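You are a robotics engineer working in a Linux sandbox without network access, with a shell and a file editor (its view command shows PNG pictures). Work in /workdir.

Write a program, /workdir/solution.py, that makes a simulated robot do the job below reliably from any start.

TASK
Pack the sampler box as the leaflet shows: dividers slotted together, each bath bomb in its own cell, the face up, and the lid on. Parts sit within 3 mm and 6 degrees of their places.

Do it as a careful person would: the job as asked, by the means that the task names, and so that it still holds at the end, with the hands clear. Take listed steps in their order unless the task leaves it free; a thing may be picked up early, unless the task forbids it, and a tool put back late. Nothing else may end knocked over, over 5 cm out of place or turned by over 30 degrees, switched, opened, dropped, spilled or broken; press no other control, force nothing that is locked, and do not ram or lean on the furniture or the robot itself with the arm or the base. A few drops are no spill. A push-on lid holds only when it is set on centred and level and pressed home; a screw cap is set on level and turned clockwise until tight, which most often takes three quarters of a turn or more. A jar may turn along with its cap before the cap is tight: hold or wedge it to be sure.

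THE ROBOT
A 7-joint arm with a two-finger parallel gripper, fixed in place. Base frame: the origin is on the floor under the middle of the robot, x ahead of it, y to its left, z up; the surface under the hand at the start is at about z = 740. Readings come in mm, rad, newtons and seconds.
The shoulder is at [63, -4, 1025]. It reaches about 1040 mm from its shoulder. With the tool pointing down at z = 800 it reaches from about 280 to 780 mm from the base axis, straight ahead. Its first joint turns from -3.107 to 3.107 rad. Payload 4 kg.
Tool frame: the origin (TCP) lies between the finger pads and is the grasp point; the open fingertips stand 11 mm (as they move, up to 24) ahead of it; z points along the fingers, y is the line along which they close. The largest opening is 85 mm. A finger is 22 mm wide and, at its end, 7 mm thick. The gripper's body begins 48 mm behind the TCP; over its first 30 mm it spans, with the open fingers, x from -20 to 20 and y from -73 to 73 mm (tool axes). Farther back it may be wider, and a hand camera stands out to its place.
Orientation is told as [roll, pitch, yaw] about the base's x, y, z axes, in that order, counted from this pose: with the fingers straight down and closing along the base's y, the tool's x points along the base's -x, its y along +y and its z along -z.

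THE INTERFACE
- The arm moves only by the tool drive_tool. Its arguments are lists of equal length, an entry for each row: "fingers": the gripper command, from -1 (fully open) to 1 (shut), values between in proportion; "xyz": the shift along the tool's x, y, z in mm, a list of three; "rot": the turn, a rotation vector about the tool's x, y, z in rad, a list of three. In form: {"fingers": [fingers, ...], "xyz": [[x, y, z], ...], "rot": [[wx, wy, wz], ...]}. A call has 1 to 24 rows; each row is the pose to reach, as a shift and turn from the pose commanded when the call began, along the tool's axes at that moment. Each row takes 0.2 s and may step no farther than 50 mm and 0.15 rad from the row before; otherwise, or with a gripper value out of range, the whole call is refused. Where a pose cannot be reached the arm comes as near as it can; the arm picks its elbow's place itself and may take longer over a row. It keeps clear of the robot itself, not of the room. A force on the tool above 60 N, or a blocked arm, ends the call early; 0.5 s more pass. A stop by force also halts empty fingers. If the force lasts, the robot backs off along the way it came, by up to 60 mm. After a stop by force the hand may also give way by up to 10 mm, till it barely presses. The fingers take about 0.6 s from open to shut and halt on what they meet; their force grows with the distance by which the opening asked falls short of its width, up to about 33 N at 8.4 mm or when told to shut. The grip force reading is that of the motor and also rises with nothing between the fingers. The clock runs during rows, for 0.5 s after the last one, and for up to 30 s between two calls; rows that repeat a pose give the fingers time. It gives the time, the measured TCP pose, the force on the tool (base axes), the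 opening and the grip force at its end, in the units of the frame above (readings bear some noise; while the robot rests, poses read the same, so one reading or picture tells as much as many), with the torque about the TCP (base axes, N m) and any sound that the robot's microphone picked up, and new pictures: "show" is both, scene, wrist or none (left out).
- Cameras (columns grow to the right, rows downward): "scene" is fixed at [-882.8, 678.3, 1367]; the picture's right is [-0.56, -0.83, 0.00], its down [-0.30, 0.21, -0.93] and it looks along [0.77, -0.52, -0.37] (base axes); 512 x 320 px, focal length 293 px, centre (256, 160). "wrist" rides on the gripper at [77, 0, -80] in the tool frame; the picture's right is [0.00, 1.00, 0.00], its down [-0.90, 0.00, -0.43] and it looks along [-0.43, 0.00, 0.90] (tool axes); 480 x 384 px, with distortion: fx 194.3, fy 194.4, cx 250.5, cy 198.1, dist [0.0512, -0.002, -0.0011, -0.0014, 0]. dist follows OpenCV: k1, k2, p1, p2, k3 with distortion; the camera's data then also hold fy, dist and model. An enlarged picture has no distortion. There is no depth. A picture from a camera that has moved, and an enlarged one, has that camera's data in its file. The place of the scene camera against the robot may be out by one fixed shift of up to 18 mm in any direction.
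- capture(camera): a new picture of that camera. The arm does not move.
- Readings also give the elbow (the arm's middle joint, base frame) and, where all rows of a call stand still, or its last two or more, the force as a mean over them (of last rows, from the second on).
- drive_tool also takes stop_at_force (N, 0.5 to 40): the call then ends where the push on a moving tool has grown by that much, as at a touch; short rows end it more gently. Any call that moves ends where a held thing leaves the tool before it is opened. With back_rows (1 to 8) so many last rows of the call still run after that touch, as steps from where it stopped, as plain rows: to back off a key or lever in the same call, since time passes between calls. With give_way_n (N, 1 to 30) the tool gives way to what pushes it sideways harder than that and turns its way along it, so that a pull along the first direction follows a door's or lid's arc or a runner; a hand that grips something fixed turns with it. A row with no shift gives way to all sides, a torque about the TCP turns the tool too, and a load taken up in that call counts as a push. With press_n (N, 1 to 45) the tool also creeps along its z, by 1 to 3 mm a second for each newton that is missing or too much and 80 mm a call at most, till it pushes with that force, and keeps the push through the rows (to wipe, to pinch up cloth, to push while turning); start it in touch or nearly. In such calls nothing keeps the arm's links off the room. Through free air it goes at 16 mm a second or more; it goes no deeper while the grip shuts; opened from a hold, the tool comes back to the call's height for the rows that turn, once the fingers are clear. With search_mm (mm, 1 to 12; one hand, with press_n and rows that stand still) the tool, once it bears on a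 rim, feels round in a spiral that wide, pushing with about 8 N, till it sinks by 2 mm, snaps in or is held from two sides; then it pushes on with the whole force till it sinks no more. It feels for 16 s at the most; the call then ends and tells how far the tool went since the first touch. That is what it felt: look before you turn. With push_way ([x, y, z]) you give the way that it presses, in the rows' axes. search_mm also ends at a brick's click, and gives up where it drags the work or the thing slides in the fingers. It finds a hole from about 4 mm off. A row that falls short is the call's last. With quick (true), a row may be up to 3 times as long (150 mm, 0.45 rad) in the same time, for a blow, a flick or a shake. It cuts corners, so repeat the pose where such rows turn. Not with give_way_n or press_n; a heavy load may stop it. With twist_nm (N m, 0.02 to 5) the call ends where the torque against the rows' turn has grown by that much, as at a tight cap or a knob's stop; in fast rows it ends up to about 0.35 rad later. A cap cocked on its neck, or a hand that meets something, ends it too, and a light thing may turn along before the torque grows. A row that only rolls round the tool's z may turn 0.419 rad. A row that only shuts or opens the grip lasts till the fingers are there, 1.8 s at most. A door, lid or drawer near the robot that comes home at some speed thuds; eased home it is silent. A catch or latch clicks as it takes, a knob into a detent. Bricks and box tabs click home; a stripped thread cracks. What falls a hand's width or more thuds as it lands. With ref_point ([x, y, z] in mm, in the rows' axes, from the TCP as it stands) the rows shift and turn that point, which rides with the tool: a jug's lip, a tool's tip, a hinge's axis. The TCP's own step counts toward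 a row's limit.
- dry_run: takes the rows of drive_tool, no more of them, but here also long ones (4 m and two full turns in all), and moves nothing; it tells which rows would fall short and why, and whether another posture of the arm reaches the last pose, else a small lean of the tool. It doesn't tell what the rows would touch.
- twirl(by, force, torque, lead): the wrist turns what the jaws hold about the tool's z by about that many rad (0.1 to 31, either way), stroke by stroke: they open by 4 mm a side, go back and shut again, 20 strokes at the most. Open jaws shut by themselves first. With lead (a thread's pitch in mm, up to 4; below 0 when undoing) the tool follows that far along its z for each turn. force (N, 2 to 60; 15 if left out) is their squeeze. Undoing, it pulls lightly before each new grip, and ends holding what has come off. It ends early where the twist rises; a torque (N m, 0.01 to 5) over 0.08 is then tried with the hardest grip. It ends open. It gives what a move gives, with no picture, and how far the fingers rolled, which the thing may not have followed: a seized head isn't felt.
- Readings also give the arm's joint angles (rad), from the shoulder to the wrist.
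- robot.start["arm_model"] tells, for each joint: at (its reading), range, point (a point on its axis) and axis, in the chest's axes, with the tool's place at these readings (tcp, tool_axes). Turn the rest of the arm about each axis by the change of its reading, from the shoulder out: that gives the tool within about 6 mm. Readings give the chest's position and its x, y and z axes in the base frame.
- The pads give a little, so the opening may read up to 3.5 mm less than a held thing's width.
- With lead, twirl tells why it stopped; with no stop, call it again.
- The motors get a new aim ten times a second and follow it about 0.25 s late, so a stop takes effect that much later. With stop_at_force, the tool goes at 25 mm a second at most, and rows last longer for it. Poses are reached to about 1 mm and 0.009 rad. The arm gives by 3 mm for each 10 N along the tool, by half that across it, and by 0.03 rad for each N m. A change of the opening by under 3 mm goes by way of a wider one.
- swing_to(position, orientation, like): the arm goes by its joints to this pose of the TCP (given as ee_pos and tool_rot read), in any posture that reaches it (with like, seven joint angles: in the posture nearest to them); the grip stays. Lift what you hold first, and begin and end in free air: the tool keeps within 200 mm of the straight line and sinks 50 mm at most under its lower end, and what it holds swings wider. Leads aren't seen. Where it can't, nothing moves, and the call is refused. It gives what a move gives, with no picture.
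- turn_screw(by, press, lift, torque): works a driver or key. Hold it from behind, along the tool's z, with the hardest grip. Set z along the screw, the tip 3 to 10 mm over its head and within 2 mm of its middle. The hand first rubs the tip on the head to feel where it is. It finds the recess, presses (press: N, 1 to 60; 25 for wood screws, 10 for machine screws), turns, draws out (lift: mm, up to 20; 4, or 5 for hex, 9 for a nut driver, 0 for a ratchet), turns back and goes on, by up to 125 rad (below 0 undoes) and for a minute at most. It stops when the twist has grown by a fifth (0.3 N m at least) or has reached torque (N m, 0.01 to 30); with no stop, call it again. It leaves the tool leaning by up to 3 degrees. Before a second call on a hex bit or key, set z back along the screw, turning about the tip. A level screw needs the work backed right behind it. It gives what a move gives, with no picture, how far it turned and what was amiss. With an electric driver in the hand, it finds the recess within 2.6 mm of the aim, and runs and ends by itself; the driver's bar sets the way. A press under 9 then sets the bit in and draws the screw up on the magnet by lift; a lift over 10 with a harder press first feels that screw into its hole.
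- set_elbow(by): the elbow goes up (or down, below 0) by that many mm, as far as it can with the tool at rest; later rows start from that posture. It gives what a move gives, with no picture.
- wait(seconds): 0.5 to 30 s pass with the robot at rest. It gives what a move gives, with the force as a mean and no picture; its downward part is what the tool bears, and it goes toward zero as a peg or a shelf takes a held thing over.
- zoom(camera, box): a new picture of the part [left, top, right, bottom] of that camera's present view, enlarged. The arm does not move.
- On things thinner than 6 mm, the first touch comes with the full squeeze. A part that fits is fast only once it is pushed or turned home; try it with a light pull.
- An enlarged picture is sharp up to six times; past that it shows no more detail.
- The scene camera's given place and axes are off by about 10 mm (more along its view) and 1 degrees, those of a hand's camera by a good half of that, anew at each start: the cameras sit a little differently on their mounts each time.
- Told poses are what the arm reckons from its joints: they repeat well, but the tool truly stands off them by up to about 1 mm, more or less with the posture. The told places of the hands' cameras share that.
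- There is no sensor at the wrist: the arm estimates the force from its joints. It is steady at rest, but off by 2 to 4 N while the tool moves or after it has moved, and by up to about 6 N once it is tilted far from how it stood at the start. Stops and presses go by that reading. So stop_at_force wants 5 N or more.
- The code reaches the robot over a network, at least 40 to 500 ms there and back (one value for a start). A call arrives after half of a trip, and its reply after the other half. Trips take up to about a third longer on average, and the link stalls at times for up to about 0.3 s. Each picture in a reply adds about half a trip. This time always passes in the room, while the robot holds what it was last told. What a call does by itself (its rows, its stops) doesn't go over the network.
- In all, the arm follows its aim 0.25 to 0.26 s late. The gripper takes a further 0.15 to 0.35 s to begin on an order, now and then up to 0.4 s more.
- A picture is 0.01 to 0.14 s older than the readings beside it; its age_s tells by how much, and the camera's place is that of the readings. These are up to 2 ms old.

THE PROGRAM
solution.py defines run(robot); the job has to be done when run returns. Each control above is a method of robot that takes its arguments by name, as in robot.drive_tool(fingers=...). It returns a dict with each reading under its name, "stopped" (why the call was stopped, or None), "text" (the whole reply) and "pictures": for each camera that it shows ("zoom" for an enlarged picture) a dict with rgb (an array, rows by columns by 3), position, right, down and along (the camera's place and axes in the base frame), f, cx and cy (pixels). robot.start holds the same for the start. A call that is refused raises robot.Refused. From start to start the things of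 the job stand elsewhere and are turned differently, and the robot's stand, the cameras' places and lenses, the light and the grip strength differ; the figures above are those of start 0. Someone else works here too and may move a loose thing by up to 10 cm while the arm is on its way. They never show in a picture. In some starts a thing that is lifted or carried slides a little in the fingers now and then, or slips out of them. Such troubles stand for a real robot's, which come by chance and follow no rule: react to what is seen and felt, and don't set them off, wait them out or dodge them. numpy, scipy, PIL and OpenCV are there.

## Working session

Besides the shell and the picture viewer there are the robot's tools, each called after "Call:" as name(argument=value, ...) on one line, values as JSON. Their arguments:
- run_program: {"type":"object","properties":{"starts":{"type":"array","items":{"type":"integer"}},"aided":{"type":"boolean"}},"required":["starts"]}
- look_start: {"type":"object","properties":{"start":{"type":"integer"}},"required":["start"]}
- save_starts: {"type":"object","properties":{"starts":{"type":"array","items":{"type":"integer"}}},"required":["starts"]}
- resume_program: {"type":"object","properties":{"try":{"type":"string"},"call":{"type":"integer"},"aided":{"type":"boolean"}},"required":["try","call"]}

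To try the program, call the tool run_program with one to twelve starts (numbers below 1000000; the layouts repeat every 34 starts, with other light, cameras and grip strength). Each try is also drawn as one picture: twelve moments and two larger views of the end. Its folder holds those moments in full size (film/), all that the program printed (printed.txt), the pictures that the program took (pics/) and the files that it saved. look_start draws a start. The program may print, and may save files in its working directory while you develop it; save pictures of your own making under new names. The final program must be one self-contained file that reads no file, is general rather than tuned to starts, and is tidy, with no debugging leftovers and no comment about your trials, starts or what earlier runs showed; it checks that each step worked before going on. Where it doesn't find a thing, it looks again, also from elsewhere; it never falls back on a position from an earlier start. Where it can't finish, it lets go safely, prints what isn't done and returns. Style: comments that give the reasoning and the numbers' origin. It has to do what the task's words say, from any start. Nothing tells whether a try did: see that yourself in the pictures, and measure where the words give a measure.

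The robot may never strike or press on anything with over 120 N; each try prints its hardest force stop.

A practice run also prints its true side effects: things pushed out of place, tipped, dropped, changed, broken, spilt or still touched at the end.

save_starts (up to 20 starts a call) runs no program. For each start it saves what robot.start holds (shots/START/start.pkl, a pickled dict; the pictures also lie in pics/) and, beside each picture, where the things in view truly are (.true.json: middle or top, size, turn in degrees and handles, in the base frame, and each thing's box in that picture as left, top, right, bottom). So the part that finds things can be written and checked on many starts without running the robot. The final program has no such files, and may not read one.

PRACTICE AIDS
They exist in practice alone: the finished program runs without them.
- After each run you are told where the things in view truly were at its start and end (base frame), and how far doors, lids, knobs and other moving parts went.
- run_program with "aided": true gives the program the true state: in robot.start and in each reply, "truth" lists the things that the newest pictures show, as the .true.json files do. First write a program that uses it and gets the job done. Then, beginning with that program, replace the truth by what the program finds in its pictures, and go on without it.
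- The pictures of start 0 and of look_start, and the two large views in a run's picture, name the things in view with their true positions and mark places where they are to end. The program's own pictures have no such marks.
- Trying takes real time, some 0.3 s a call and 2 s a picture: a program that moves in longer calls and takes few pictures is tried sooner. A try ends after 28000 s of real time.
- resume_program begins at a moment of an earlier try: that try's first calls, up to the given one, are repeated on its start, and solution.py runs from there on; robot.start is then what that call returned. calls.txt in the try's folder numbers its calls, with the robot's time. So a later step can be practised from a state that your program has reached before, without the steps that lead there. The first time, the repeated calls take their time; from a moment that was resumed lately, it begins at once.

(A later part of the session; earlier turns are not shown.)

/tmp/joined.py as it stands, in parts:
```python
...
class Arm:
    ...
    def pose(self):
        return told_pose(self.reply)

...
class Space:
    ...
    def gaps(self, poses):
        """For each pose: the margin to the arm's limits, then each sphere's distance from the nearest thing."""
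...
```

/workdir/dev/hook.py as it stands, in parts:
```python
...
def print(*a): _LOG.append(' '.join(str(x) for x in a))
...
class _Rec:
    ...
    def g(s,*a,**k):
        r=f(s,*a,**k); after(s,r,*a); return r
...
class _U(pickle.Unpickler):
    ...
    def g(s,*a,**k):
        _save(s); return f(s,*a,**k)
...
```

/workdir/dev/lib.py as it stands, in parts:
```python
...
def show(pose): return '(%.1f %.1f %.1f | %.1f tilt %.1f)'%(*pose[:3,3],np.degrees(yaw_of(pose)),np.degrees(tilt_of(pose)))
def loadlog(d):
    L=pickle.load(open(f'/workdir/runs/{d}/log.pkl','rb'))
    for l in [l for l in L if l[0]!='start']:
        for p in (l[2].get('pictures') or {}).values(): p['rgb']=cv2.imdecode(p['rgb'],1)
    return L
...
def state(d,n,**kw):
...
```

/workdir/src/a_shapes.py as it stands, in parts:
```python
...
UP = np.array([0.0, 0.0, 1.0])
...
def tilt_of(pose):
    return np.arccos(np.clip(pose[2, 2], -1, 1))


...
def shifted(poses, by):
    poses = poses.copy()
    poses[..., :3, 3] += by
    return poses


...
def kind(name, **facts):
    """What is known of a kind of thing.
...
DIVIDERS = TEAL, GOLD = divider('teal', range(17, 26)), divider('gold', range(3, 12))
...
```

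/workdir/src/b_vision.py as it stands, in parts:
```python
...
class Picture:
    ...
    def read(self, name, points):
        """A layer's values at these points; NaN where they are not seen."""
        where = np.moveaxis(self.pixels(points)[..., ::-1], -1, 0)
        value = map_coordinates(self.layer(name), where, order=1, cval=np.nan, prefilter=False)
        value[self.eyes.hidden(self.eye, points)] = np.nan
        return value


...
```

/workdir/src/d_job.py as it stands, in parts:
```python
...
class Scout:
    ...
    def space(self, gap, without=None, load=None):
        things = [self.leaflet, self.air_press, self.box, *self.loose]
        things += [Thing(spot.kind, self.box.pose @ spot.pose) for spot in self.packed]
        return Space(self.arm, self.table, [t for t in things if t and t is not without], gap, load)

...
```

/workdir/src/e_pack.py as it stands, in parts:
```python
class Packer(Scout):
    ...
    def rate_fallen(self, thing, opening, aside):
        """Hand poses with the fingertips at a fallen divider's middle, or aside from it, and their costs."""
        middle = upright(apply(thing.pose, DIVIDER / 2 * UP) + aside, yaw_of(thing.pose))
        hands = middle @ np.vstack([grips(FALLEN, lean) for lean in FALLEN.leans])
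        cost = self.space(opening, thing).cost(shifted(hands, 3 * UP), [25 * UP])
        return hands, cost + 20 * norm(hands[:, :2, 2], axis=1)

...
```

Call:
run_program(starts=[2,5,6,9,10,11,12,13,14,15], aided=true)

```text
start 2: the program ran to its end; ended at 284 s after 131 calls; force stops 0; side effects: none; picture: runs/058_start2/film.png
truly, at the start (base frame, mm): sampler box middle [588.0, 300.0, 763.0], turned 140.0 degrees; card divider middle [617.0, -35.0, 758.0], turned -47.0 degrees; card divider middle [641.0, -12.0, 758.0], turned -47.0 degrees; card divider middle [665.0, 10.0, 758.0], turned -47.0 degrees; card divider middle [689.0, 33.0, 758.0], turned -47.0 degrees; mini bath bomb middle [547.0, 594.0, 758.0], turned 156.0 degrees; mini bath bomb middle [454.0, 477.0, 762.0], turned -131.0 degrees; mini face bath bomb middle [264.0, 525.0, 755.0], turned -104.0 degrees; mini bath bomb middle [108.0, 441.0, 758.0], turned -101.0 degrees; mini bath bomb middle [346.0, 463.0, 762.0], turned 64.0 degrees; mini bath bomb middle [397.0, 404.0, 762.0], turned -157.0 degrees; mini bath bomb middle [360.0, 256.0, 758.0], turned 64.0 degrees; sampler lid middle [778.0, 117.0, 765.0], turned -47.0 degrees; bath bomb pan middle [332.0, 452.0, 745.0], turned -45.0 degrees
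truly, at the end (base frame, mm): sampler box middle [588.0, 300.0, 763.0], turned 141.0 degrees; card divider middle [570.0, 278.0, 758.0], turned -39.0 degrees; card divider middle [643.0, -11.0, 755.0], turned -47.0 degrees; card divider middle [665.0, 11.0, 758.0], turned -46.0 degrees; card divider middle [689.0, 33.0, 758.0], turned -46.0 degrees; mini bath bomb middle [389.0, 185.0, 758.0], turned -133.0 degrees; mini bath bomb middle [547.0, 594.0, 758.0], turned 156.0 degrees; mini bath bomb middle [454.0, 477.0, 762.0], turned -131.0 degrees; mini bath bomb middle [452.0, 151.0, 758.0], turned -150.0 degrees; mini bath bomb middle [397.0, 404.0, 762.0], turned -157.0 degrees; sampler lid middle [778.0, 118.0, 765.0], turned -46.0 degrees; sampler leaflet middle [818.0, 419.0, 873.0], turned -48.0 degrees; divider pan middle [724.0, 66.0, 747.0], turned -46.0 degrees; bath bomb pan middle [332.0, 452.0, 745.0], turned -45.0 degrees
packed 1
DROPPED teal divider 1.7 [59]
FALLEN [63] 0.97 err [ 0.3  0.7 -0.1] z 755 yaw -46.0/-46.0 tilt 94/90
DRAGGED [69]
FALLEN [71] 0.97 err [ 0.4  1.  -0.7] z 755 yaw -46.6/-47.0 tilt 87/90
teal divider: it has fallen over where the hand finds no room
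FALLEN [78] 0.97 err [ 0.5  1.2 -0.5] z 755 yaw -46.6/-47.0 tilt 91/90
teal divider: it has fallen over where the hand finds no room
FALLEN [95] 0.97 err [ 0.4  0.9 -0.6] z 755 yaw -46.5/-47.0 tilt 91/90
teal divider: it has fallen over where the hand finds no room
FALLEN [106] 0.97 err [ 0.3  1.  -0.5] z 755 yaw -46.6/-47.0 tilt 89/9
teal divider: it has fallen over where the hand finds no room
teal divider: the hand finds no room for it
FALLEN [126] 0.97 err [ 0.5  1.  -0.7] z 755 yaw -46.5/-47.0 tilt 88/9
teal divider: it has fallen over where the hand finds no room
teal divider: the hand finds no room for it
nudges 0 detours 0 rolls 0 final 0.12





calls 131 pictures 47 clock 283.9 cpu 32

start 5: the program ran to its end; ended at 908 s after 541 calls; force stops 0; side effects: none; picture: runs/058_start5/film.png
truly, at the start (base frame, mm): sampler box middle [438.0, 228.0, 763.0], turned 46.0 degrees; card divider middle [614.0, -31.0, 758.0], turned -40.0 degrees; card divider middle [635.0, -6.0, 758.0], turned -40.0 degrees; card divider middle [656.0, 19.0, 758.0], turned -40.0 degrees; card divider middle [677.0, 45.0, 758.0], turned -40.0 degrees; mini bath bomb middle [470.0, 404.0, 758.0], turned 98.0 degrees; mini bath bomb middle [486.0, 631.0, 758.0], turned -14.0 degrees; mini bath bomb middle [541.0, 440.0, 758.0], turned 144.0 degrees; mini bath bomb middle [301.0, 272.0, 758.0], turned 143.0 degrees; mini face bath bomb middle [179.0, 365.0, 751.0], turned -13.0 degrees; mini bath bomb middle [165.0, 641.0, 758.0], turned 24.0 degrees; mini bath bomb middle [80.0, 590.0, 758.0], turned -113.0 degrees; mini bath bomb middle [591.0, 395.0, 758.0], turned 52.0 degrees; mini bath bomb middle [243.0, 409.0, 762.0], turned 144.0 degrees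; sampler lid middle [755.0, 140.0, 765.0], turned -40.0 degrees; divider pan middle [707.0, 82.0, 747.0], turned -40.0 degrees
truly, at the end (base frame, mm): sampler box middle [438.0, 230.0, 763.0], turned 45.0 degrees; card divider middle [419.0, 250.0, 758.0], turned 45.0 degrees; card divider middle [459.0, 210.0, 758.0], turned 45.0 degrees; card divider middle [459.0, 250.0, 758.0], turned -45.0 degrees; card divider middle [688.0, 59.0, 752.0], turned -40.0 degrees; mini bath bomb middle [470.0, 404.0, 758.0], turned 98.0 degrees; mini bath bomb middle [486.0, 631.0, 758.0], turned -14.0 degrees; mini bath bomb middle [541.0, 440.0, 758.0], turned 144.0 degrees; mini bath bomb middle [301.0, 272.0, 758.0], turned 143.0 degrees; mini face bath bomb middle [179.0, 365.0, 751.0], turned -13.0 degrees; mini bath bomb middle [165.0, 641.0, 758.0], turned 24.0 degrees; mini bath bomb middle [80.0, 590.0, 758.0], turned -113.0 degrees; mini bath bomb middle [591.0, 395.0, 758.0], turned 52.0 degrees; mini bath bomb middle [243.0, 409.0, 762.0], turned 144.0 degrees; sampler lid middle [757.0, 141.0, 765.0], turned -40.0 degrees; divider pan middle [709.0, 84.0, 747.0], turned -40.0 degrees
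/-40.0 tilt 121/
FALLEN [265] 0.97 err [ 0.   0.7 -1.8] z 752 yaw -39.9/-40.0 tilt 121/
gold divider: it was not found
FALLEN [288] 0.97 err [ 0.2  0.6 -1.6] z 752 yaw -39.9/-40.0 tilt 121/
FALLEN [292] 0.97 err [ 0.1  0.4 -1.9] z 752 yaw -39.9/-40.0 tilt 121/
FALLEN [296] 0.97 err [ 0.1  0.7 -1.8] z 752 yaw -39.9/-40.0 tilt 121/
FALLEN [320] 0.97 err [-0.   0.2 -1.7] z 752 yaw -39.9/-40.0 tilt 121/
FALLEN [325] 0.97 err [-0.2  0.5 -1.9] z 752 yaw -39.9/-40.0 tilt 121/
FALLEN [329] 0.97 err [ 0.1  0.3 -1.7] z 752 yaw -39.9/-40.0 tilt 121/
gold divider: it was not found
FALLEN [334] 0.97 err [ 0.1  0.4 -1.9] z 752 yaw -39.9/-40.0 tilt 121/
FALLEN [338] 0.97 err [ 0.1  0.6 -1.8] z 752 yaw -39.9/-40.0 tilt 121/
FALLEN [342] 0.96 err [-0.   0.4 -1.9] z 752 yaw -39.9/-40.0 tilt 121/
FALLEN [346] 0.97 err [ 0.1  0.5 -2. ] z 752 yaw -39.9/-40.0 tilt 121/
gold divider: it was not found
FALLEN [413] 0.97 err [-0.   0.7 -2. ] z 752 yaw -39.9/-40.0 tilt 121/
FALLEN [417] 0.97 err [ 0.   0.5 -2. ] z 752 yaw -39.9/-40.0 tilt 121/
FALLEN [421] 0.97 err [ 0.   0.7 -1.7] z 752 yaw -39.9/-40.0 tilt 121/
FALLEN [425] 0.97 err [ 0.1  0.5 -1.8] z 752 yaw -39.9/-40.0 tilt 121/
gold divider: it was not found
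FALLEN [444] 0.97 err [ 0.1  0.5 -1.6] z 752 yaw -39.9/-40.0 tilt 121/
FALLEN [449] 0.97 err [ 0.1  0.2 -1.8] z 752 yaw -39.9/-40.0 tilt 121/
FALLEN [453] 0.97 err [ 0.2  0.4 -1.7] z 752 yaw -39.9/-40.0 tilt 121/
FALLEN [457] 0.97 err [ 0.2  0.5 -1.8] z 752 yaw -39.9/-40.0 tilt 121/
FALLEN [476] 0.97 err [-0.1  0.5 -1.9] z 752 yaw -39.9/-40.0 tilt 121/
FALLEN [480] 0.97 err [ 0.1  0.5 -2.1] z 752 yaw -39.9/-40.0 tilt 121/
FALLEN [484] 0.97 err [ 0.1  0.4 -1.8] z 752 yaw -39.9/-40.0 tilt 121/
FALLEN [488] 0.97 err [ 0.1  0.5 -1.9] z 752 yaw -39.9/-40.0 tilt 121/
gold divider: it was not found
FALLEN [493] 0.97 err [ 0.   0.8 -1.7] z 752 yaw -39.9/-40.0 tilt 121/
FALLEN [497] 0.97 err [ 0.2  0.6 -1.8] z 752 yaw -39.9/-40.0 tilt 121/
FALLEN [501] 0.97 err [-0.1  0.4 -1.7] z 752 yaw -39.9/-40.0 tilt 121/
FALLEN [505] 0.97 err [-0.1  0.6 -2. ] z 752 yaw -39.9/-40.0 tilt 121/
FALLEN [526] 0.97 err [ 0.2  0.6 -1.9] z 752 yaw -39.9/-40.0 tilt 121/
FALLEN [530] 0.97 err [ 0.1  0.3 -1.8] z 752 yaw -39.9/-40.0 tilt 121/
FALLEN [534] 0.97 err [ 0.2  0.5 -2.1] z 752 yaw -39.9/-40.0 tilt 121/
FALLEN [538] 0.97 err [ 0.3  0.6 -2. ] z 752 yaw -39.9/-40.0 tilt 121/
gold divider: it was not found
nudges 0 detours 0 rolls 0 final 0.05 0.21 0.29





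calls 541 pictures 215 clock 907.7 cpu 118

start 6: the program ran to its end; ended at 527 s after 234 calls; force stops 0; side effects: none; picture: runs/058_start6/film.png
truly, at the start (base frame, mm): sampler box middle [562.0, 211.0, 763.0], turned -48.0 degrees; card divider middle [649.0, -63.0, 758.0], turned -44.0 degrees; card divider middle [672.0, -39.0, 758.0], turned -44.0 degrees; card divider middle [695.0, -16.0, 758.0], turned -44.0 degrees; card divider middle [719.0, 8.0, 758.0], turned -44.0 degrees; mini bath bomb middle [689.0, 275.0, 758.0], turned -106.0 degrees; mini bath bomb middle [344.0, 441.0, 762.0], turned 81.0 degrees; mini bath bomb middle [421.0, 486.0, 762.0], turned -118.0 degrees; mini bath bomb middle [474.0, 84.0, 758.0], turned -27.0 degrees; mini face bath bomb middle [580.0, 404.0, 751.0], turned 139.0 degrees; mini bath bomb middle [471.0, 401.0, 762.0], turned 133.0 degrees; mini bath bomb middle [375.0, 197.0, 758.0], turned 22.0 degrees; mini bath bomb middle [394.0, 365.0, 762.0], turned 178.0 degrees; sampler lid middle [805.0, 96.0, 765.0], turned -44.0 degrees; bath bomb pan middle [364.0, 442.0, 745.0], turned -50.0 degrees
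truly, at the end (base frame, mm): sampler box middle [521.0, 240.0, 763.0], turned -51.0 degrees; card divider middle [499.0, 221.0, 758.0], turned -51.0 degrees; card divider middle [543.0, 258.0, 758.0], turned -51.0 degrees; card divider middle [503.0, 262.0, 758.0], turned 39.0 degrees; card divider middle [720.0, 9.0, 758.0], turned -44.0 degrees; mini bath bomb middle [474.0, 84.0, 758.0], turned -27.0 degrees; mini bath bomb middle [471.0, 401.0, 762.0], turned 133.0 degrees; mini bath bomb middle [375.0, 197.0, 758.0], turned 22.0 degrees; mini bath bomb middle [394.0, 365.0, 762.0], turned 178.0 degrees; sampler lid middle [806.0, 97.0, 765.0], turned -44.0 degrees; bath bomb pan middle [364.0, 442.0, 745.0], turned -50.0 degrees; divider pan middle [754.0, 44.0, 747.0], turned -44.0 degrees; sampler leaflet middle [783.0, 429.0, 873.0], turned -42.0 degrees; hexagon mould plunger middle [520.0, 417.0, 546.0], turned -25.0 degrees; mould board middle [678.0, 339.0, 523.0], turned -45.0 degrees; round mould plunger middle [757.0, 181.0, 546.0], turned -45.0 degrees
packed 3
getting the bearings: the box moved while it was measured
DROPPED teal divider -1.6 [75]
FALLEN [80] 0.97 err [ 1.3  0.3 -0.8] z 755 yaw -43.8/-44.0 tilt 101/1
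DRAGGED [87]
FALLEN [89] 0.87 err [ 4.2 -1.5  8.9] z 755 yaw -44.0/-44.0 tilt 97/90
teal divider: it has fallen over, and the fingers missed its edges
FALLEN [96] 0.85 err [ 2.5 -1.2  0.9] z 755 yaw -44.7/-44.0 tilt 92/90
RAISED [112] 2.9
DROPPED teal divider -2.0 [136]
FALLEN [140] 0.97 err [1.3 0.2 0.1] z 755 yaw -44.3/-44.0 tilt 101/90
DRAGGED [146]
FALLEN [148] 0.97 err [ 1.4  0.7 -0.3] z 755 yaw -44.1/-44.0 tilt 96/9
DRAGGED [154]
FALLEN [156] 0.97 err [ 1.1  1.1 -0. ] z 755 yaw -44.0/-44.0 tilt 98/9
RAISED [172] 2.9
DROPPED gold divider -1.9 [194]
FALLEN [198] 0.93 err [ 1.3 -0.1 -0.3] z 755 yaw -44.3/-44.0 tilt 95/9
DRAGGED [204]
FALLEN [206] 0.97 err [ 0.5  0.2 -0.7] z 755 yaw -44.0/-44.0 tilt 100/
RAISED [222] 2.9
nudges 0 detours 0 rolls 0 final 0.07 0.21 0.08





calls 234 pictures 51 clock 526.2 cpu 27

start 9: the program ran to its end; ended at 298 s after 126 calls; force stops 0; side effects: lower divider is still touched; picture: runs/058_start9/film.png
truly, at the start (base frame, mm): sampler box middle [478.0, 304.0, 763.0], turned 45.0 degrees; card divider middle [615.0, 71.0, 758.0], turned -59.0 degrees; card divider middle [643.0, 88.0, 758.0], turned -59.0 degrees; card divider middle [672.0, 105.0, 758.0], turned -59.0 degrees; card divider middle [700.0, 122.0, 758.0], turned -59.0 degrees; mini bath bomb middle [580.0, 405.0, 761.0], turned -161.0 degrees; mini bath bomb middle [318.0, 387.0, 762.0], turned 96.0 degrees; mini bath bomb middle [468.0, 642.0, 758.0], turned 171.0 degrees; mini face bath bomb middle [420.0, 520.0, 755.0], turned -124.0 degrees; mini bath bomb middle [301.0, 486.0, 762.0], turned -173.0 degrees; mini bath bomb middle [546.0, 462.0, 761.0], turned -146.0 degrees; sampler lid middle [806.0, 185.0, 765.0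], turned -59.0 degrees; bath bomb pan middle [332.0, 523.0, 745.0], turned -45.0 degrees; divider pan middle [741.0, 147.0, 747.0], turned -59.0 degrees; sampler leaflet middle [712.0, 527.0, 873.0], turned 44.0 degrees
truly, at the end (base frame, mm): sampler box middle [479.0, 304.0, 763.0], turned 45.0 degrees; card divider middle [616.0, 72.0, 768.0], turned -59.0 degrees; card divider middle [674.0, 107.0, 758.0], turned -59.0 degrees; card divider middle [702.0, 123.0, 758.0], turned -59.0 degrees; sampler lid middle [807.0, 186.0, 765.0], turned -59.0 degrees; divider pan middle [744.0, 148.0, 747.0], turned -59.0 degrees
packed 1
DROPPED teal divider 2.2 [61]
FALLEN [65] 0.97 err [-0.3  0.9 -1.6] z 755 yaw -59.8/-60.0 tilt 90/90
DRAGGED [72]
FALLEN [74] 0.97 err [ 0.3  0.8 -2.2] z 755 yaw -59.9/-60.0 tilt 100/9
DRAGGED [80]
FALLEN [82] 0.97 err [ 0.4  1.4 -1.5] z 755 yaw -60.0/-60.0 tilt 90/90
RAISED [96] 3.0
teal divider: as it is held, the hand finds no room at its place
teal divider: something is in the way where it was to be set down
teal divider: as it is held, the hand finds no room at its place
teal divider: as it is held, the hand finds no room at its place
teal divider: something is in the way where it was to be set down
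teal divider: as it is held, the hand finds no room at its place
teal divider: as it is held, the hand finds no room at its place
teal divider: something is in the way where it was to be set down
teal divider: as it is held, the hand finds no room at its place
teal divider: as it is held, the hand finds no room at its place
teal divider: something is in the way where it was to be set down
nudges 0 detours 0 rolls 0 final 0.11





calls 126 pictures 24 clock 298.1 cpu 19

start 10: the program ran to its end; ended at 338 s after 167 calls; force stops 0; side effects: none; picture: runs/058_start10/film.png
truly, at the start (base frame, mm): sampler box middle [651.0, 360.0, 763.0], turned 70.0 degrees; card divider middle [767.0, 100.0, 758.0], turned -45.0 degrees; mini bath bomb middle [422.0, 424.0, 762.0], turned -47.0 degrees; mini bath bomb middle [354.0, 567.0, 762.0], turned 154.0 degrees; mini bath bomb middle [542.0, 515.0, 762.0], turned 60.0 degrees; mini bath bomb middle [474.0, 290.0, 758.0], turned 78.0 degrees; mini face bath bomb middle [416.0, 736.0, 751.0], turned -37.0 degrees; mini bath bomb middle [152.0, 532.0, 758.0], turned 93.0 degrees; mini bath bomb middle [326.0, 418.0, 762.0], turned -133.0 degrees; mini bath bomb middle [458.0, 493.0, 762.0], turned -68.0 degrees; mini bath bomb middle [241.0, 622.0, 758.0], turned 52.0 degrees; sampler lid middle [853.0, 187.0, 765.0], turned -45.0 degrees; bath bomb pan middle [402.0, 522.0, 745.0], turned -45.0 degrees
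truly, at the end (base frame, mm): sampler box middle [649.0, 361.0, 763.0], turned 70.0 degrees; card divider middle [622.0, 371.0, 758.0], turned 70.0 degrees; card divider middle [676.0, 352.0, 758.0], turned 70.0 degrees; card divider middle [659.0, 388.0, 758.0], turned -20.0 degrees; card divider middle [640.0, 335.0, 758.0], turned -20.0 degrees; mini bath bomb middle [422.0, 424.0, 762.0], turned -47.0 degrees; mini bath bomb middle [542.0, 515.0, 762.0], turned 60.0 degrees; mini bath bomb middle [474.0, 290.0, 758.0], turned 78.0 degrees; mini face bath bomb middle [416.0, 736.0, 751.0], turned -37.0 degrees; mini bath bomb middle [326.0, 418.0, 762.0], turned -133.0 degrees; mini bath bomb middle [458.0, 493.0, 762.0], turned -68.0 degrees; sampler lid middle [852.0, 186.0, 765.0], turned -45.0 degrees; bath bomb pan middle [402.0, 522.0, 745.0], turned -45.0 degrees; sampler leaflet middle [856.0, 524.0, 873.0], turned -37.0 degrees; divider pan middle [798.0, 132.0, 747.0], turned -45.0 degrees
packed 4
DROPPED teal divider 2.7 [41]
DROPPED teal divider 2.4 [74]
DROPPED gold divider -2.8 [106]
FALLEN [110] 0.90 err [-0.1 -1.3 -1.4] z 755 yaw -45.3/-45.0 tilt 87/9
DRAGGED [116]
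FALLEN [118] 0.97 err [-1.2 -0.5 -1.7] z 755 yaw -44.7/-45.0 tilt 98/9
RAISED [134] 2.8
nudges 0 detours 0 rolls 0 final 0.16 0.17 0.24 0.15





calls 167 pictures 42 clock 337.0 cpu 15

start 11: the program ran to its end; ended at 366 s after 199 calls; force stops 0; side effects: none; picture: runs/058_start11/film.png
truly, at the start (base frame, mm): sampler box middle [575.0, 413.0, 763.0], turned 58.0 degrees; card divider middle [663.0, 76.0, 758.0], turned -45.0 degrees; card divider middle [686.0, 99.0, 758.0], turned -45.0 degrees; card divider middle [709.0, 122.0, 758.0], turned -45.0 degrees; card divider middle [733.0, 146.0, 758.0], turned -45.0 degrees; mini bath bomb middle [398.0, 620.0, 762.0], turned 119.0 degrees; mini bath bomb middle [354.0, 532.0, 762.0], turned -95.0 degrees; mini bath bomb middle [438.0, 774.0, 758.0], turned -172.0 degrees; mini bath bomb middle [426.0, 347.0, 758.0], turned 7.0 degrees; mini face bath bomb middle [219.0, 678.0, 751.0], turned 63.0 degrees; mini bath bomb middle [500.0, 696.0, 758.0], turned 139.0 degrees; mini bath bomb middle [435.0, 253.0, 758.0], turned -86.0 degrees; mini bath bomb middle [386.0, 460.0, 762.0], turned 113.0 degrees; mini bath bomb middle [333.0, 659.0, 762.0], turned -150.0 degrees; sampler lid middle [820.0, 233.0, 765.0], turned -45.0 degrees
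truly, at the end (base frame, mm): sampler box middle [559.0, 401.0, 763.0], turned 58.0 degrees; card divider middle [535.0, 417.0, 758.0], turned 57.0 degrees; card divider middle [584.0, 387.0, 758.0], turned 58.0 degrees; card divider middle [575.0, 425.0, 758.0], turned -32.0 degrees; card divider middle [544.0, 378.0, 758.0], turned -32.0 degrees; mini bath bomb middle [398.0, 620.0, 762.0], turned 119.0 degrees; mini bath bomb middle [354.0, 532.0, 762.0], turned -95.0 degrees; mini bath bomb middle [438.0, 774.0, 758.0], turned -172.0 degrees; mini bath bomb middle [426.0, 347.0, 758.0], turned 7.0 degrees; mini face bath bomb middle [219.0, 678.0, 751.0], turned 63.0 degrees; mini bath bomb middle [500.0, 696.0, 758.0], turned 139.0 degrees; mini bath bomb middle [435.0, 253.0, 758.0], turned -86.0 degrees; mini bath bomb middle [386.0, 460.0, 762.0], turned 113.0 degrees; mini bath bomb middle [333.0, 659.0, 762.0], turned -150.0 degrees; sampler lid middle [820.0, 233.0, 765.0], turned -45.0 degrees; bath bomb pan middle [360.0, 554.0, 745.0], turned -46.0 degrees
packed 4
DROPPED teal divider -3.2 [41]
DROPPED teal divider 1.6 [72]
FALLEN [76] 0.94 err [ 0.5 -0.1 -0.9] z 755 yaw -45.1/-45.0 tilt 91/90
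DRAGGED [83]
FALLEN [85] 0.97 err [-0.   0.5 -1.1] z 755 yaw -45.3/-45.0 tilt 90/90
teal divider: it has fallen over where the hand finds no room
teal divider: the hand finds no room for it
FALLEN [115] 0.93 err [-0.2  0.1 -2.5] z 755 yaw -45.2/-45.0 tilt 75/9
DRAGGED [121]
FALLEN [123] 0.97 err [-0.1  0.3 -1.3] z 755 yaw -45.3/-45.0 tilt 103/
RAISED [137] 2.9
DROPPED gold divider -3.0 [178]
nudges 0 detours 0 rolls 0 final 0.14 0.31 0.07 0.08





calls 199 pictures 53 clock 365.3 cpu 21

start 12: the program ran to its end; ended at 439 s after 213 calls; force stops 0; side effects: none; picture: runs/058_start12/film.png
truly, at the start (base frame, mm): sampler box middle [540.0, 403.0, 763.0], turned 75.0 degrees; card divider middle [614.0, 43.0, 758.0], turned -46.0 degrees; card divider middle [637.0, 66.0, 758.0], turned -46.0 degrees; card divider middle [661.0, 89.0, 758.0], turned -46.0 degrees; card divider middle [685.0, 112.0, 758.0], turned -46.0 degrees; mini bath bomb middle [293.0, 573.0, 762.0], turned -131.0 degrees; mini bath bomb middle [119.0, 664.0, 758.0], turned 159.0 degrees; mini bath bomb middle [101.0, 524.0, 758.0], turned 83.0 degrees; mini bath bomb middle [353.0, 344.0, 758.0], turned -59.0 degrees; mini face bath bomb middle [410.0, 769.0, 751.0], turned -102.0 degrees; mini bath bomb middle [188.0, 401.0, 758.0], turned 168.0 degrees; mini bath bomb middle [266.0, 470.0, 762.0], turned -165.0 degrees; mini bath bomb middle [213.0, 595.0, 762.0], turned -80.0 degrees; mini bath bomb middle [469.0, 229.0, 758.0], turned 84.0 degrees; sampler lid middle [774.0, 197.0, 765.0], turned -46.0 degrees; divider pan middle [720.0, 145.0, 747.0], turned -46.0 degrees
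truly, at the end (base frame, mm): sampler box middle [541.0, 403.0, 763.0], turned 76.0 degrees; card divider middle [513.0, 411.0, 758.0], turned 76.0 degrees; card divider middle [568.0, 397.0, 758.0], turned 76.0 degrees; card divider middle [547.0, 431.0, 758.0], turned -14.0 degrees; card divider middle [534.0, 376.0, 758.0], turned -15.0 degrees; mini bath bomb middle [293.0, 573.0, 762.0], turned -131.0 degrees; mini bath bomb middle [119.0, 664.0, 758.0], turned 159.0 degrees; mini bath bomb middle [101.0, 524.0, 758.0], turned 83.0 degrees; mini bath bomb middle [353.0, 344.0, 758.0], turned -59.0 degrees; mini face bath bomb middle [410.0, 769.0, 751.0], turned -102.0 degrees; mini bath bomb middle [188.0, 401.0, 758.0], turned 168.0 degrees; mini bath bomb middle [266.0, 470.0, 762.0], turned -165.0 degrees; mini bath bomb middle [213.0, 595.0, 762.0], turned -80.0 degrees; mini bath bomb middle [469.0, 229.0, 758.0], turned 84.0 degrees; sampler lid middle [775.0, 198.0, 765.0], turned -46.0 degrees; bath bomb pan middle [296.0, 558.0, 745.0], turned -45.0 degrees
packed 4
DROPPED teal divider 1.6 [42]
FALLEN [46] 0.96 err [ 0.  -0.1 -0.3] z 755 yaw -46.4/-46.0 tilt 89/90
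DRAGGED [52]
FALLEN [54] 0.97 err [ 0.4 -1.  -0.7] z 755 yaw -46.3/-46.0 tilt 97/90
DRAGGED [60]
FALLEN [62] 0.97 err [ 0.1 -0.8 -0.6] z 755 yaw -46.3/-46.0 tilt 85/90
FALLEN [82] 0.97 err [ 0.2 -0.1 -0.8] z 787 yaw 29.7/30.0 tilt 88/90
RAISED [97] 2.9
DROPPED teal divider -3.3 [120]
FALLEN [125] 0.97 err [ 0.4 -0.  -0.2] z 755 yaw -46.1/-46.0 tilt 102/
DRAGGED [132]
FALLEN [134] 0.97 err [ 0.6 -0.9 -0.2] z 755 yaw -46.2/-46.0 tilt 103/
RAISED [150] 2.9
DROPPED gold divider 3.1 [173]
nudges 0 detours 0 rolls 0 final 0.27 0.22 0.22 0.10





calls 213 pictures 45 clock 438.8 cpu 17

start 13: the program ran to its end; ended at 428 s after 191 calls; force stops 0; side effects: none; picture: runs/058_start13/film.png
truly, at the start (base frame, mm): sampler box middle [618.0, 279.0, 763.0], turned -45.0 degrees; card divider middle [729.0, -69.0, 758.0], turned -43.0 degrees; card divider middle [752.0, -45.0, 758.0], turned -43.0 degrees; card divider middle [774.0, -20.0, 758.0], turned -43.0 degrees; card divider middle [797.0, 4.0, 758.0], turned -43.0 degrees; mini bath bomb middle [707.0, 371.0, 758.0], turned 113.0 degrees; mini bath bomb middle [457.0, 219.0, 758.0], turned 83.0 degrees; mini bath bomb middle [196.0, 512.0, 758.0], turned -158.0 degrees; mini bath bomb middle [496.0, 521.0, 762.0], turned 125.0 degrees; mini face bath bomb middle [443.0, 402.0, 755.0], turned 140.0 degrees; mini bath bomb middle [249.0, 369.0, 758.0], turned 82.0 degrees; mini bath bomb middle [569.0, 124.0, 758.0], turned 41.0 degrees; mini bath bomb middle [285.0, 453.0, 762.0], turned -128.0 degrees; mini bath bomb middle [415.0, 575.0, 762.0], turned 30.0 degrees; sampler lid middle [881.0, 93.0, 765.0], turned -43.0 degrees; bath bomb pan middle [398.0, 456.0, 745.0],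 turned -46.0 degrees
truly, at the end (base frame, mm): sampler box middle [619.0, 280.0, 763.0], turned -45.0 degrees; card divider middle [598.0, 260.0, 758.0], turned -45.0 degrees; card divider middle [639.0, 300.0, 758.0], turned -45.0 degrees; card divider middle [599.0, 301.0, 758.0], turned 44.0 degrees; card divider middle [639.0, 260.0, 758.0], turned 44.0 degrees; mini bath bomb middle [707.0, 371.0, 758.0], turned 113.0 degrees; mini bath bomb middle [457.0, 219.0, 758.0], turned 83.0 degrees; mini bath bomb middle [196.0, 512.0, 758.0], turned -158.0 degrees; mini bath bomb middle [496.0, 521.0, 762.0], turned 125.0 degrees; mini face bath bomb middle [443.0, 402.0, 755.0], turned 140.0 degrees; mini bath bomb middle [249.0, 369.0, 758.0], turned 82.0 degrees; mini bath bomb middle [569.0, 124.0, 758.0], turned 41.0 degrees; mini bath bomb middle [285.0, 453.0, 762.0], turned -128.0 degrees; mini bath bomb middle [415.0, 575.0, 762.0], turned 30.0 degrees; sampler lid middle [854.0, 107.0, 765.0], turned -43.0 degrees; bath bomb pan middle [398.0, 456.0, 745.0], turned -46.0 degrees
packed 4
DROPPED teal divider 2.2 [41]
FALLEN [49] 0.97 err [0.3 0.  0.3] z 755 yaw -43.2/-43.0 tilt 92/90
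DRAGGED [55]
FALLEN [57] 0.97 err [0.5 1.  0. ] z 755 yaw -43.5/-43.0 tilt 99/90
DRAGGED [63]
FALLEN [65] 0.97 err [0.7 0.2 0.1] z 755 yaw -43.4/-43.0 tilt 89/90
RAISED [79] 2.8
DROPPED teal divider -3.1 [101]
DROPPED gold divider -2.9 [151]
FALLEN [155] 0.88 err [-0.5  0.9 -0.1] z 755 yaw -43.1/-43.0 tilt 92/9
DRAGGED [161]
FALLEN [163] 0.97 err [-0.3  1.4 -0.1] z 755 yaw -41.8/-42.0 tilt 91/9
RAISED [179] 2.8
nudges 0 detours 0 rolls 0 final 0.05 0.18 0.59 0.09





calls 191 pictures 45 clock 426.6 cpu 17

start 14: the program ran to its end; ended at 347 s after 168 calls; force stops 0; side effects: none; picture: runs/058_start14/film.png
truly, at the start (base frame, mm): sampler box middle [541.0, 342.0, 763.0], turned 127.0 degrees; card divider middle [637.0, 27.0, 758.0], turned -44.0 degrees; card divider middle [661.0, 51.0, 758.0], turned -44.0 degrees; card divider middle [684.0, 74.0, 758.0], turned -44.0 degrees; card divider middle [707.0, 98.0, 758.0], turned -44.0 degrees; mini bath bomb middle [490.0, 693.0, 758.0], turned -161.0 degrees; mini bath bomb middle [194.0, 586.0, 759.0], turned 36.0 degrees; mini bath bomb middle [384.0, 260.0, 758.0], turned -173.0 degrees; mini bath bomb middle [296.0, 387.0, 762.0], turned 154.0 degrees; mini face bath bomb middle [296.0, 598.0, 755.0], turned 121.0 degrees; mini bath bomb middle [206.0, 405.0, 758.0], turned 142.0 degrees; mini bath bomb middle [462.0, 532.0, 762.0], turned 47.0 degrees; mini bath bomb middle [320.0, 518.0, 762.0], turned 7.0 degrees; mini bath bomb middle [108.0, 531.0, 758.0], turned 102.0 degrees; sampler lid middle [793.0, 186.0, 765.0], turned -44.0 degrees; bath bomb pan middle [332.0, 523.0, 745.0], turned -45.0 degrees
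truly, at the end (base frame, mm): sampler box middle [540.0, 342.0, 763.0], turned 129.0 degrees; card divider middle [518.0, 324.0, 758.0], turned -51.0 degrees; card divider middle [563.0, 360.0, 758.0], turned -51.0 degrees; card divider middle [522.0, 364.0, 758.0], turned 39.0 degrees; card divider middle [558.0, 319.0, 758.0], turned 39.0 degrees; mini bath bomb middle [384.0, 260.0, 758.0], turned -173.0 degrees; mini bath bomb middle [296.0, 387.0, 762.0], turned 154.0 degrees; mini bath bomb middle [206.0, 405.0, 758.0], turned 142.0 degrees; mini bath bomb middle [462.0, 532.0, 762.0], turned 47.0 degrees; sampler lid middle [792.0, 185.0, 765.0], turned -44.0 degrees; bath bomb pan middle [332.0, 523.0, 745.0], turned -45.0 degrees; divider pan middle [740.0, 132.0, 747.0], turned -44.0 degrees; sampler leaflet middle [748.0, 548.0, 873.0], turned -44.0 degrees
packed 4
DROPPED teal divider -2.8 [40]
DROPPED teal divider 1.5 [71]
FALLEN [75] 0.97 err [ 0.  -0.6  0.1] z 755 yaw -44.3/-44.0 tilt 90/90
DRAGGED [81]
FALLEN [83] 0.97 err [-0.3 -0.4 -0.7] z 755 yaw -44.4/-44.0 tilt 100/9
DRAGGED [89]
FALLEN [91] 0.97 err [-0.7 -0.9 -0.3] z 755 yaw -44.4/-44.0 tilt 85/90
RAISED [105] 2.7
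DROPPED gold divider 2.7 [127]
nudges 0 detours 0 rolls 0 final 0.21 0.36 0.21 0.17





calls 168 pictures 43 clock 346.2 cpu 18

start 15: the program ran to its end; ended at 984 s after 544 calls; force stops 0; side effects: none; picture: runs/058_start15/film.png
truly, at the start (base frame, mm): sampler box middle [548.0, 265.0, 763.0], turned 45.0 degrees; card divider middle [679.0, -92.0, 758.0], turned -42.0 degrees; card divider middle [701.0, -67.0, 758.0], turned -42.0 degrees; card divider middle [723.0, -42.0, 758.0], turned -42.0 degrees; card divider middle [745.0, -18.0, 758.0], turned -42.0 degrees; mini bath bomb middle [432.0, 138.0, 758.0], turned -41.0 degrees; mini bath bomb middle [198.0, 448.0, 759.0], turned -65.0 degrees; mini bath bomb middle [364.0, 431.0, 762.0], turned 6.0 degrees; mini bath bomb middle [392.0, 193.0, 758.0], turned -29.0 degrees; mini face bath bomb middle [494.0, 622.0, 751.0], turned 22.0 degrees; mini bath bomb middle [392.0, 529.0, 762.0], turned -109.0 degrees; mini bath bomb middle [226.0, 328.0, 759.0], turned -128.0 degrees; mini bath bomb middle [235.0, 543.0, 758.0], turned -172.0 degrees; mini bath bomb middle [486.0, 411.0, 762.0], turned 120.0 degrees; sampler lid middle [826.0, 74.0, 765.0], turned -42.0 degrees; bath bomb pan middle [367.0, 416.0, 745.0], turned -45.0 degrees
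truly, at the end (base frame, mm): sampler box middle [549.0, 267.0, 763.0], turned 45.0 degrees; card divider middle [529.0, 287.0, 758.0], turned 45.0 degrees; card divider middle [570.0, 246.0, 758.0], turned 45.0 degrees; card divider middle [570.0, 286.0, 758.0], turned -45.0 degrees; card divider middle [735.0, -28.0, 753.0], turned -42.0 degrees; mini bath bomb middle [432.0, 138.0, 758.0], turned -41.0 degrees; mini bath bomb middle [198.0, 448.0, 759.0], turned -65.0 degrees; mini bath bomb middle [364.0, 431.0, 762.0], turned 6.0 degrees; mini bath bomb middle [392.0, 193.0, 758.0], turned -29.0 degrees; mini face bath bomb middle [494.0, 622.0, 751.0], turned 22.0 degrees; mini bath bomb middle [392.0, 529.0, 762.0], turned -109.0 degrees; mini bath bomb middle [226.0, 328.0, 759.0], turned -128.0 degrees; mini bath bomb middle [235.0, 543.0, 758.0], turned -172.0 degrees; mini bath bomb middle [486.0, 411.0, 762.0], turned 120.0 degrees; sampler lid middle [826.0, 73.0, 765.0], turned -42.0 degrees; divider pan middle [775.0, 17.0, 747.0], turned -42.0 degrees
packed 3
DROPPED teal divider -2.9 [42]
DROPPED gold divider -2.5 [93]
FALLEN [97] 0.90 err [-1.2 -0.5 -0.7] z 755 yaw -42.0/-42.0 tilt 87/90
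DRAGGED [104]
FALLEN [110] 0.92 err [-0.9 -1.  -0.6] z 755 yaw -42.0/-42.0 tilt 93/9
DRAGGED [116]
FALLEN [118] 0.97 err [-1.3 -1.1 -1.2] z 755 yaw -42.0/-42.0 tilt 98/9
RAISED [134] 2.7
DROPPED gold divider -2.7 [157]
FALLEN [161] 0.88 err [-1.3 -0.2 -0.8] z 755 yaw -42.1/-42.0 tilt 88/9
DRAGGED [168]
FALLEN [174] 0.91 err [-0.8 -0.5 -0.8] z 755 yaw -42.0/-42.0 tilt 89/9
DRAGGED [180]
FALLEN [182] 0.91 err [-1.4 -0.6 -1.3] z 753 yaw -42.0/-42.0 tilt 125/
FALLEN [194] 0.96 err [-1.3 -0.4 -1.2] z 753 yaw -42.0/-42.0 tilt 125/
gold divider: it was not found
gold divider: it was not found
gold divider: it was not found
gold divider: it was not found
gold divider: it was not found
gold divider: it was not found
gold divider: it was not found
nudges 0 detours 0 rolls 0 final 0.13 0.13 0.30





calls 544 pictures 217 clock 983.7 cpu 125
```

```bash
cd /workdir; sed -n '/^def tip_ahead/,/^# The leaflet.s steps/p' src/a_shapes.py | head -5; sed -n 374,425p src/a_shapes.py; cat > /tmp/t2.py <<'E'
exec(open('/workdir/dev/lib.py').read())
d='058_start2'; L=loadlog(d); p=state(d,74)
for t in p.loose:
    if t.kind in DIVIDERS: print(t.kind.name,show(t.pose),t.score)
for t in p.vacated: print('vac',show(t.pose))
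th=[t for t in p.loose if tilt_of(t.pose)>1][0]
n=p.vacated[-1].pose[:3,1]
for off in range(-8,9,2):
    hands,c=p.rate_fallen(th,35,n*off); g=p.space(35,th).gaps(shifted(hands,3*UP)); i=g.min(1).argmax()
    print(off,c.min().round(1),g[i].min().round(1),g[i].argmin(),p.space(35,th).balls[min(g[i].argmin()-1,len(p.space(35).balls)-1)])
E
python3 /tmp/t2.py; grep -v "fit_from" runs/058_start11/log.txt | sed -n '/DROPPED teal divider 1.6/,$p' | cut -c1-170 | head -40
```

```text
def tip_ahead(gap):
    """How far the fingertips stand ahead of the TCP (found by touching the table)."""
    return np.interp(gap, [20, 42, 60, 85], [24, 22.3, 18.8, 11])




# ---------------------------------------------------------------- the hand's shape

CAMERA = np.array([77.0, 0.0, -80.0])  # in the tool frame, from the robot's description


def tip_ahead(gap):
    """How far the fingertips stand ahead of the TCP (found by touching the table)."""
    return np.interp(gap, [20, 42, 60, 85], [24, 22.3, 18.8, 11])


def finger_edges(gap):
    """Points (tool frame) on the fingers' outer edges.

    Measured by pushing a wall with them: each is a pad, 22 x 7, backed from 6 above its
    tip by a spine that is 13.4 wide and brings it to a thickness of 14.
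    """
    def outer(half, thickness, first):
        edge = np.vstack([grid([-half, half], [0], np.arange(0, 30)),
                          grid(np.linspace(-half, half, 7), [0], [0])])
        return (edge + [0, gap / 2 + thickness, first - tip_ahead(gap)]) * [1, 1, -1]

    finger = np.vstack([outer(11, 7, 0), outer(6.7, 10.7, 5.8), outer(6.7, 13.9, 8)])
    return np.vstack([finger, finger * [1, -1, 1]])


def finger_balls(gap, side):
    """Spheres (x, y, z, radius; tool frame) for one finger: pad, spine and linkage."""
    y, tip = gap / 2, tip_ahead(gap)
    pad = grid([-7.5, 7.5], [y + 3.5], tip - np.array([3.5, 14, 25]), [3.5])
    spine = grid([0], [y + 7], tip - np.array([13, 24]), [7])
    links = [[0, y + 10, tip - 42, 14], [0, y + 20, tip - 57, 15],
             [0, 53, -65, 20], [0, 25, -68, 22]]
    return np.vstack([pad, spine, links]) * [1, side, 1, 1]


def hand_balls(gap):
    """The whole hand: fingers, body, camera and cable plug, the last three with 3 mm to spare."""
    body = [[0, 48, -88, 21], [0, -48, -88, 21], [62, 25, -155, 27], [62, -25, -155, 27],
            [82, 0, -92, 31], [55, 0, -105, 23], [-50, 0, -118, 27]]
    return np.vstack([finger_balls(gap, 1), finger_balls(gap, -1), body,
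                      grid([0], [0], range(-105, -320, -35), [49])])
gold divider (685.1 35.1 743.8 | 134.0 tilt 0.0) 0.44438880681991577
gold divider (665.9 12.3 743.6 | 133.7 tilt 0.0) 0.40776947140693665
teal divider (633.2 -19.7 753.7 | 133.4 tilt 87.3) 0
teal divider (769.4 98.5 743.8 | 128.0 tilt 0.0) 0.42565423250198364
teal divider (709.4 53.5 743.8 | 134.0 tilt 0.0) 0.35963910818099976
teal divider (793.4 110.5 743.8 | 38.0 tilt 0.0) 0.3239380419254303
vac (616.7 -34.1 743.4 | 133.7 tilt 0.0)
vac (641.0 -11.5 743.4 | 133.8 tilt 0.0)
-8 inf -5.2 7 [ 0.         24.5         9.84090909  7.        ]
-6 inf -5.2 7 [ 0.         24.5         9.84090909  7.        ]
-4 inf -4.6 7 [ 0.         24.5         9.84090909  7.        ]
-2 inf -2.9 7 [ 0.         24.5         9.84090909  7.        ]
0 inf -1.0 7 [ 0.         24.5         9.84090909  7.        ]
2 0.9 0.9 7 [ 0.         24.5         9.84090909  7.        ]
4 0.7 2.9 7 [ 0.         24.5         9.84090909  7.        ]
6 0.5 4.8 7 [ 0.         24.5         9.84090909  7.        ]
8 0.4 6.8 7 [ 0.         24.5         9.84090909  7.        ]
DROPPED teal divider 1.6 [72]
teal divider: it slipped out of the fingers
    [76] examine fit teal divider (699.3 104.1 743.9|134.0 t0.0) moved [0. 0. 0.] share 0.00 err [ 4.3 -3.9  2.9] yaw -45.0 tilt 90
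FALLEN [76] 0.94 err [ 0.5 -0.1 -0.9] z 755 yaw -45.1/-45.0 tilt 91/90
    [76] measure_neighbours fit gold divider (709.8 122.3 743.8|135.0 t0.0) moved [-0.5  0.6  0. ] share 0.84 err [ 0.8  0.3 -0.2] yaw -45.0 tilt 0
      [78] stopped in row 15: the force on the tool changed by as much   [692.7, 104.8, 780.9] [0.1, 0.3, 2.1] 0.0
DRAGGED [83]
    [85] examine fit teal divider (688.1 100.6 743.9|134.0 t0.0) moved [-0.  0.  0.] share 0.00 err [ 0.1 -0.4  2.9] yaw -45.0 tilt 90
FALLEN [85] 0.97 err [-0.   0.5 -1.1] z 755 yaw -45.3/-45.0 tilt 90/90
    [85] measure_neighbours fit gold divider (709.7 123.0 743.7|134.9 t0.0) moved [ 0.5 -0.5 -0.1] share 0.63 err [ 0.7  1.  -0.3] yaw -45.0 tilt 0
teal divider: it has fallen over where the hand finds no room
  box moved [-18.5   5.8] 0.0
    [98] examine fit teal divider (760.9 165.3 744.0|135.0 t0.0) moved [-4.   6.9  0. ] share 0.54 err [28.9 19.3 -0. ] yaw -45.0 tilt 0
    [98] measure_neighbours fit gold divider (731.6 144.6 744.1|134.9 t0.0) moved [-2.1 -0.3  0.2] share 0.61 err [-0.4 -1.4  0.1] yaw -45.0 tilt 0
    [98] measure_neighbours fit teal divider (766.2 149.7 743.9|52.1 t0.0) moved [ 1.7  3.8 -0. ] share 0.17 err [34.2  3.7 -0.1] yaw -45.0 tilt 0
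teal divider: the hand finds no room for it
    [110] find_furniture fit leaflet (806.7 563.5 740.3|-40.0 t0.0) moved [ 0.6 -2.7  0.3] share 0.31 
    [115] examine fit teal divider (688.0 100.9 743.9|134.0 t0.0) moved [0. 0. 0.] share 0.00 err [ 0.  -0.1  2.9] yaw -45.0 tilt 90
FALLEN [115] 0.93 err [-0.2  0.1 -2.5] z 755 yaw -45.2/-45.0 tilt 75/90
    [115] measure_neighbours fit gold divider (709.8 122.7 744.0|134.9 t0.0) moved [-2.1 -3.3  0.1] share 0.62 err [0.8 0.7 0. ] yaw -45.0 tilt 0
      [117] stopped in row 13: the force on the tool changed by as much   [685.5, 98.5, 781.0] [0.9, -0.4, 4.8] 0.0
DRAGGED [121]
    [123] examine fit teal divider (685.0 98.3 743.9|134.0 t0.0) moved [0. 0. 0.] share 0.00 err [-1.  -0.7  2.9] yaw -45.0 tilt 90
FALLEN [123] 0.97 err [-0.1  0.3 -1.3] z 755 yaw -45.3/-45.0 tilt 103/90
    [123] measure_neighbours fit gold divider (709.7 122.8 743.9|134.9 t0.0) moved [ 0.2 -0.  -0.1] share 0.63 err [ 0.7  0.8 -0.1] yaw -45.0 tilt 0
  grip [126] 22 28.1 (686 99 771 h-45 p0 r-0) [ 0.3  1.   0.2  1.1 -0.2  1.1 -0.8]
  grip [130] 33.0 33.5 (656 346 1302 h-60 p-0 r115) [ 0.2  0.5 -0.4  1.9  0.  -1.3 -1.4]
  grip [131] 0 2.9 (656 346 1302 h-60 p-0 r115) [ 0.2  0.5 -0.4  1.9  0.  -1.3 -1.4]
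  grip [135] 7 6.1 (572 345 821 h13 p0 r0) [ 0.6  0.9  0.   1.1 -0.   1.1 -0.4]
  grip [136] 0 2.9 (572 345 821 h13 p0 r0) [ 0.6  0.9  0.   1.1 -0.   1.1 -0.4]
RAISED [137] 2.9
    [139] measure_held fit teal divider (559.6 400.3 806.3|57.2 t0.4) moved [-0.3 -0.2 -0.2] share 0.90 err [-0.3 -0.7  0.3] yaw 57.0 tilt 1
  [141] let go (0 -29 39 h0 p0 r0) part (0.1 -28.8 3.7|0.1 t0.1) gap 2.9
  pressed -0.4
    [149] locate fit teal divider (583.8 385.6 744.1|57.6 t0.0) moved [ 0.3 -0.9  0.2] share 0.87 err [-0.2 -0.4  0.1] yaw 58.0 tilt 0
  off teal divider [0 0] [ 0.3 -0.9  0.2] yaw 0.1 E0.31 err [-1.1 -0.1 -0.1] yaw 58.0 tilt 0
[149] t=281 PACKED teal divider
    [151] examine fit gold divider (708.9 122.0 744.0|135.1 t0.0) moved [-2.2 -0.9  0.1] share 0.90 err [-0.1  0.   0. ] yaw -45.0 tilt 0
    [153] pick fit gold divider (708.8 122.1 744.0|135.1 t0.0) moved [ 0.1  0.1 -0. ] share 0.91 err [-0.2  0.1 -0. ] yaw -45.0 tilt 0
  [156] picked  gold divider (709 122 818 h-45 p-0 r0) gap 2.9 q3 0.26
```

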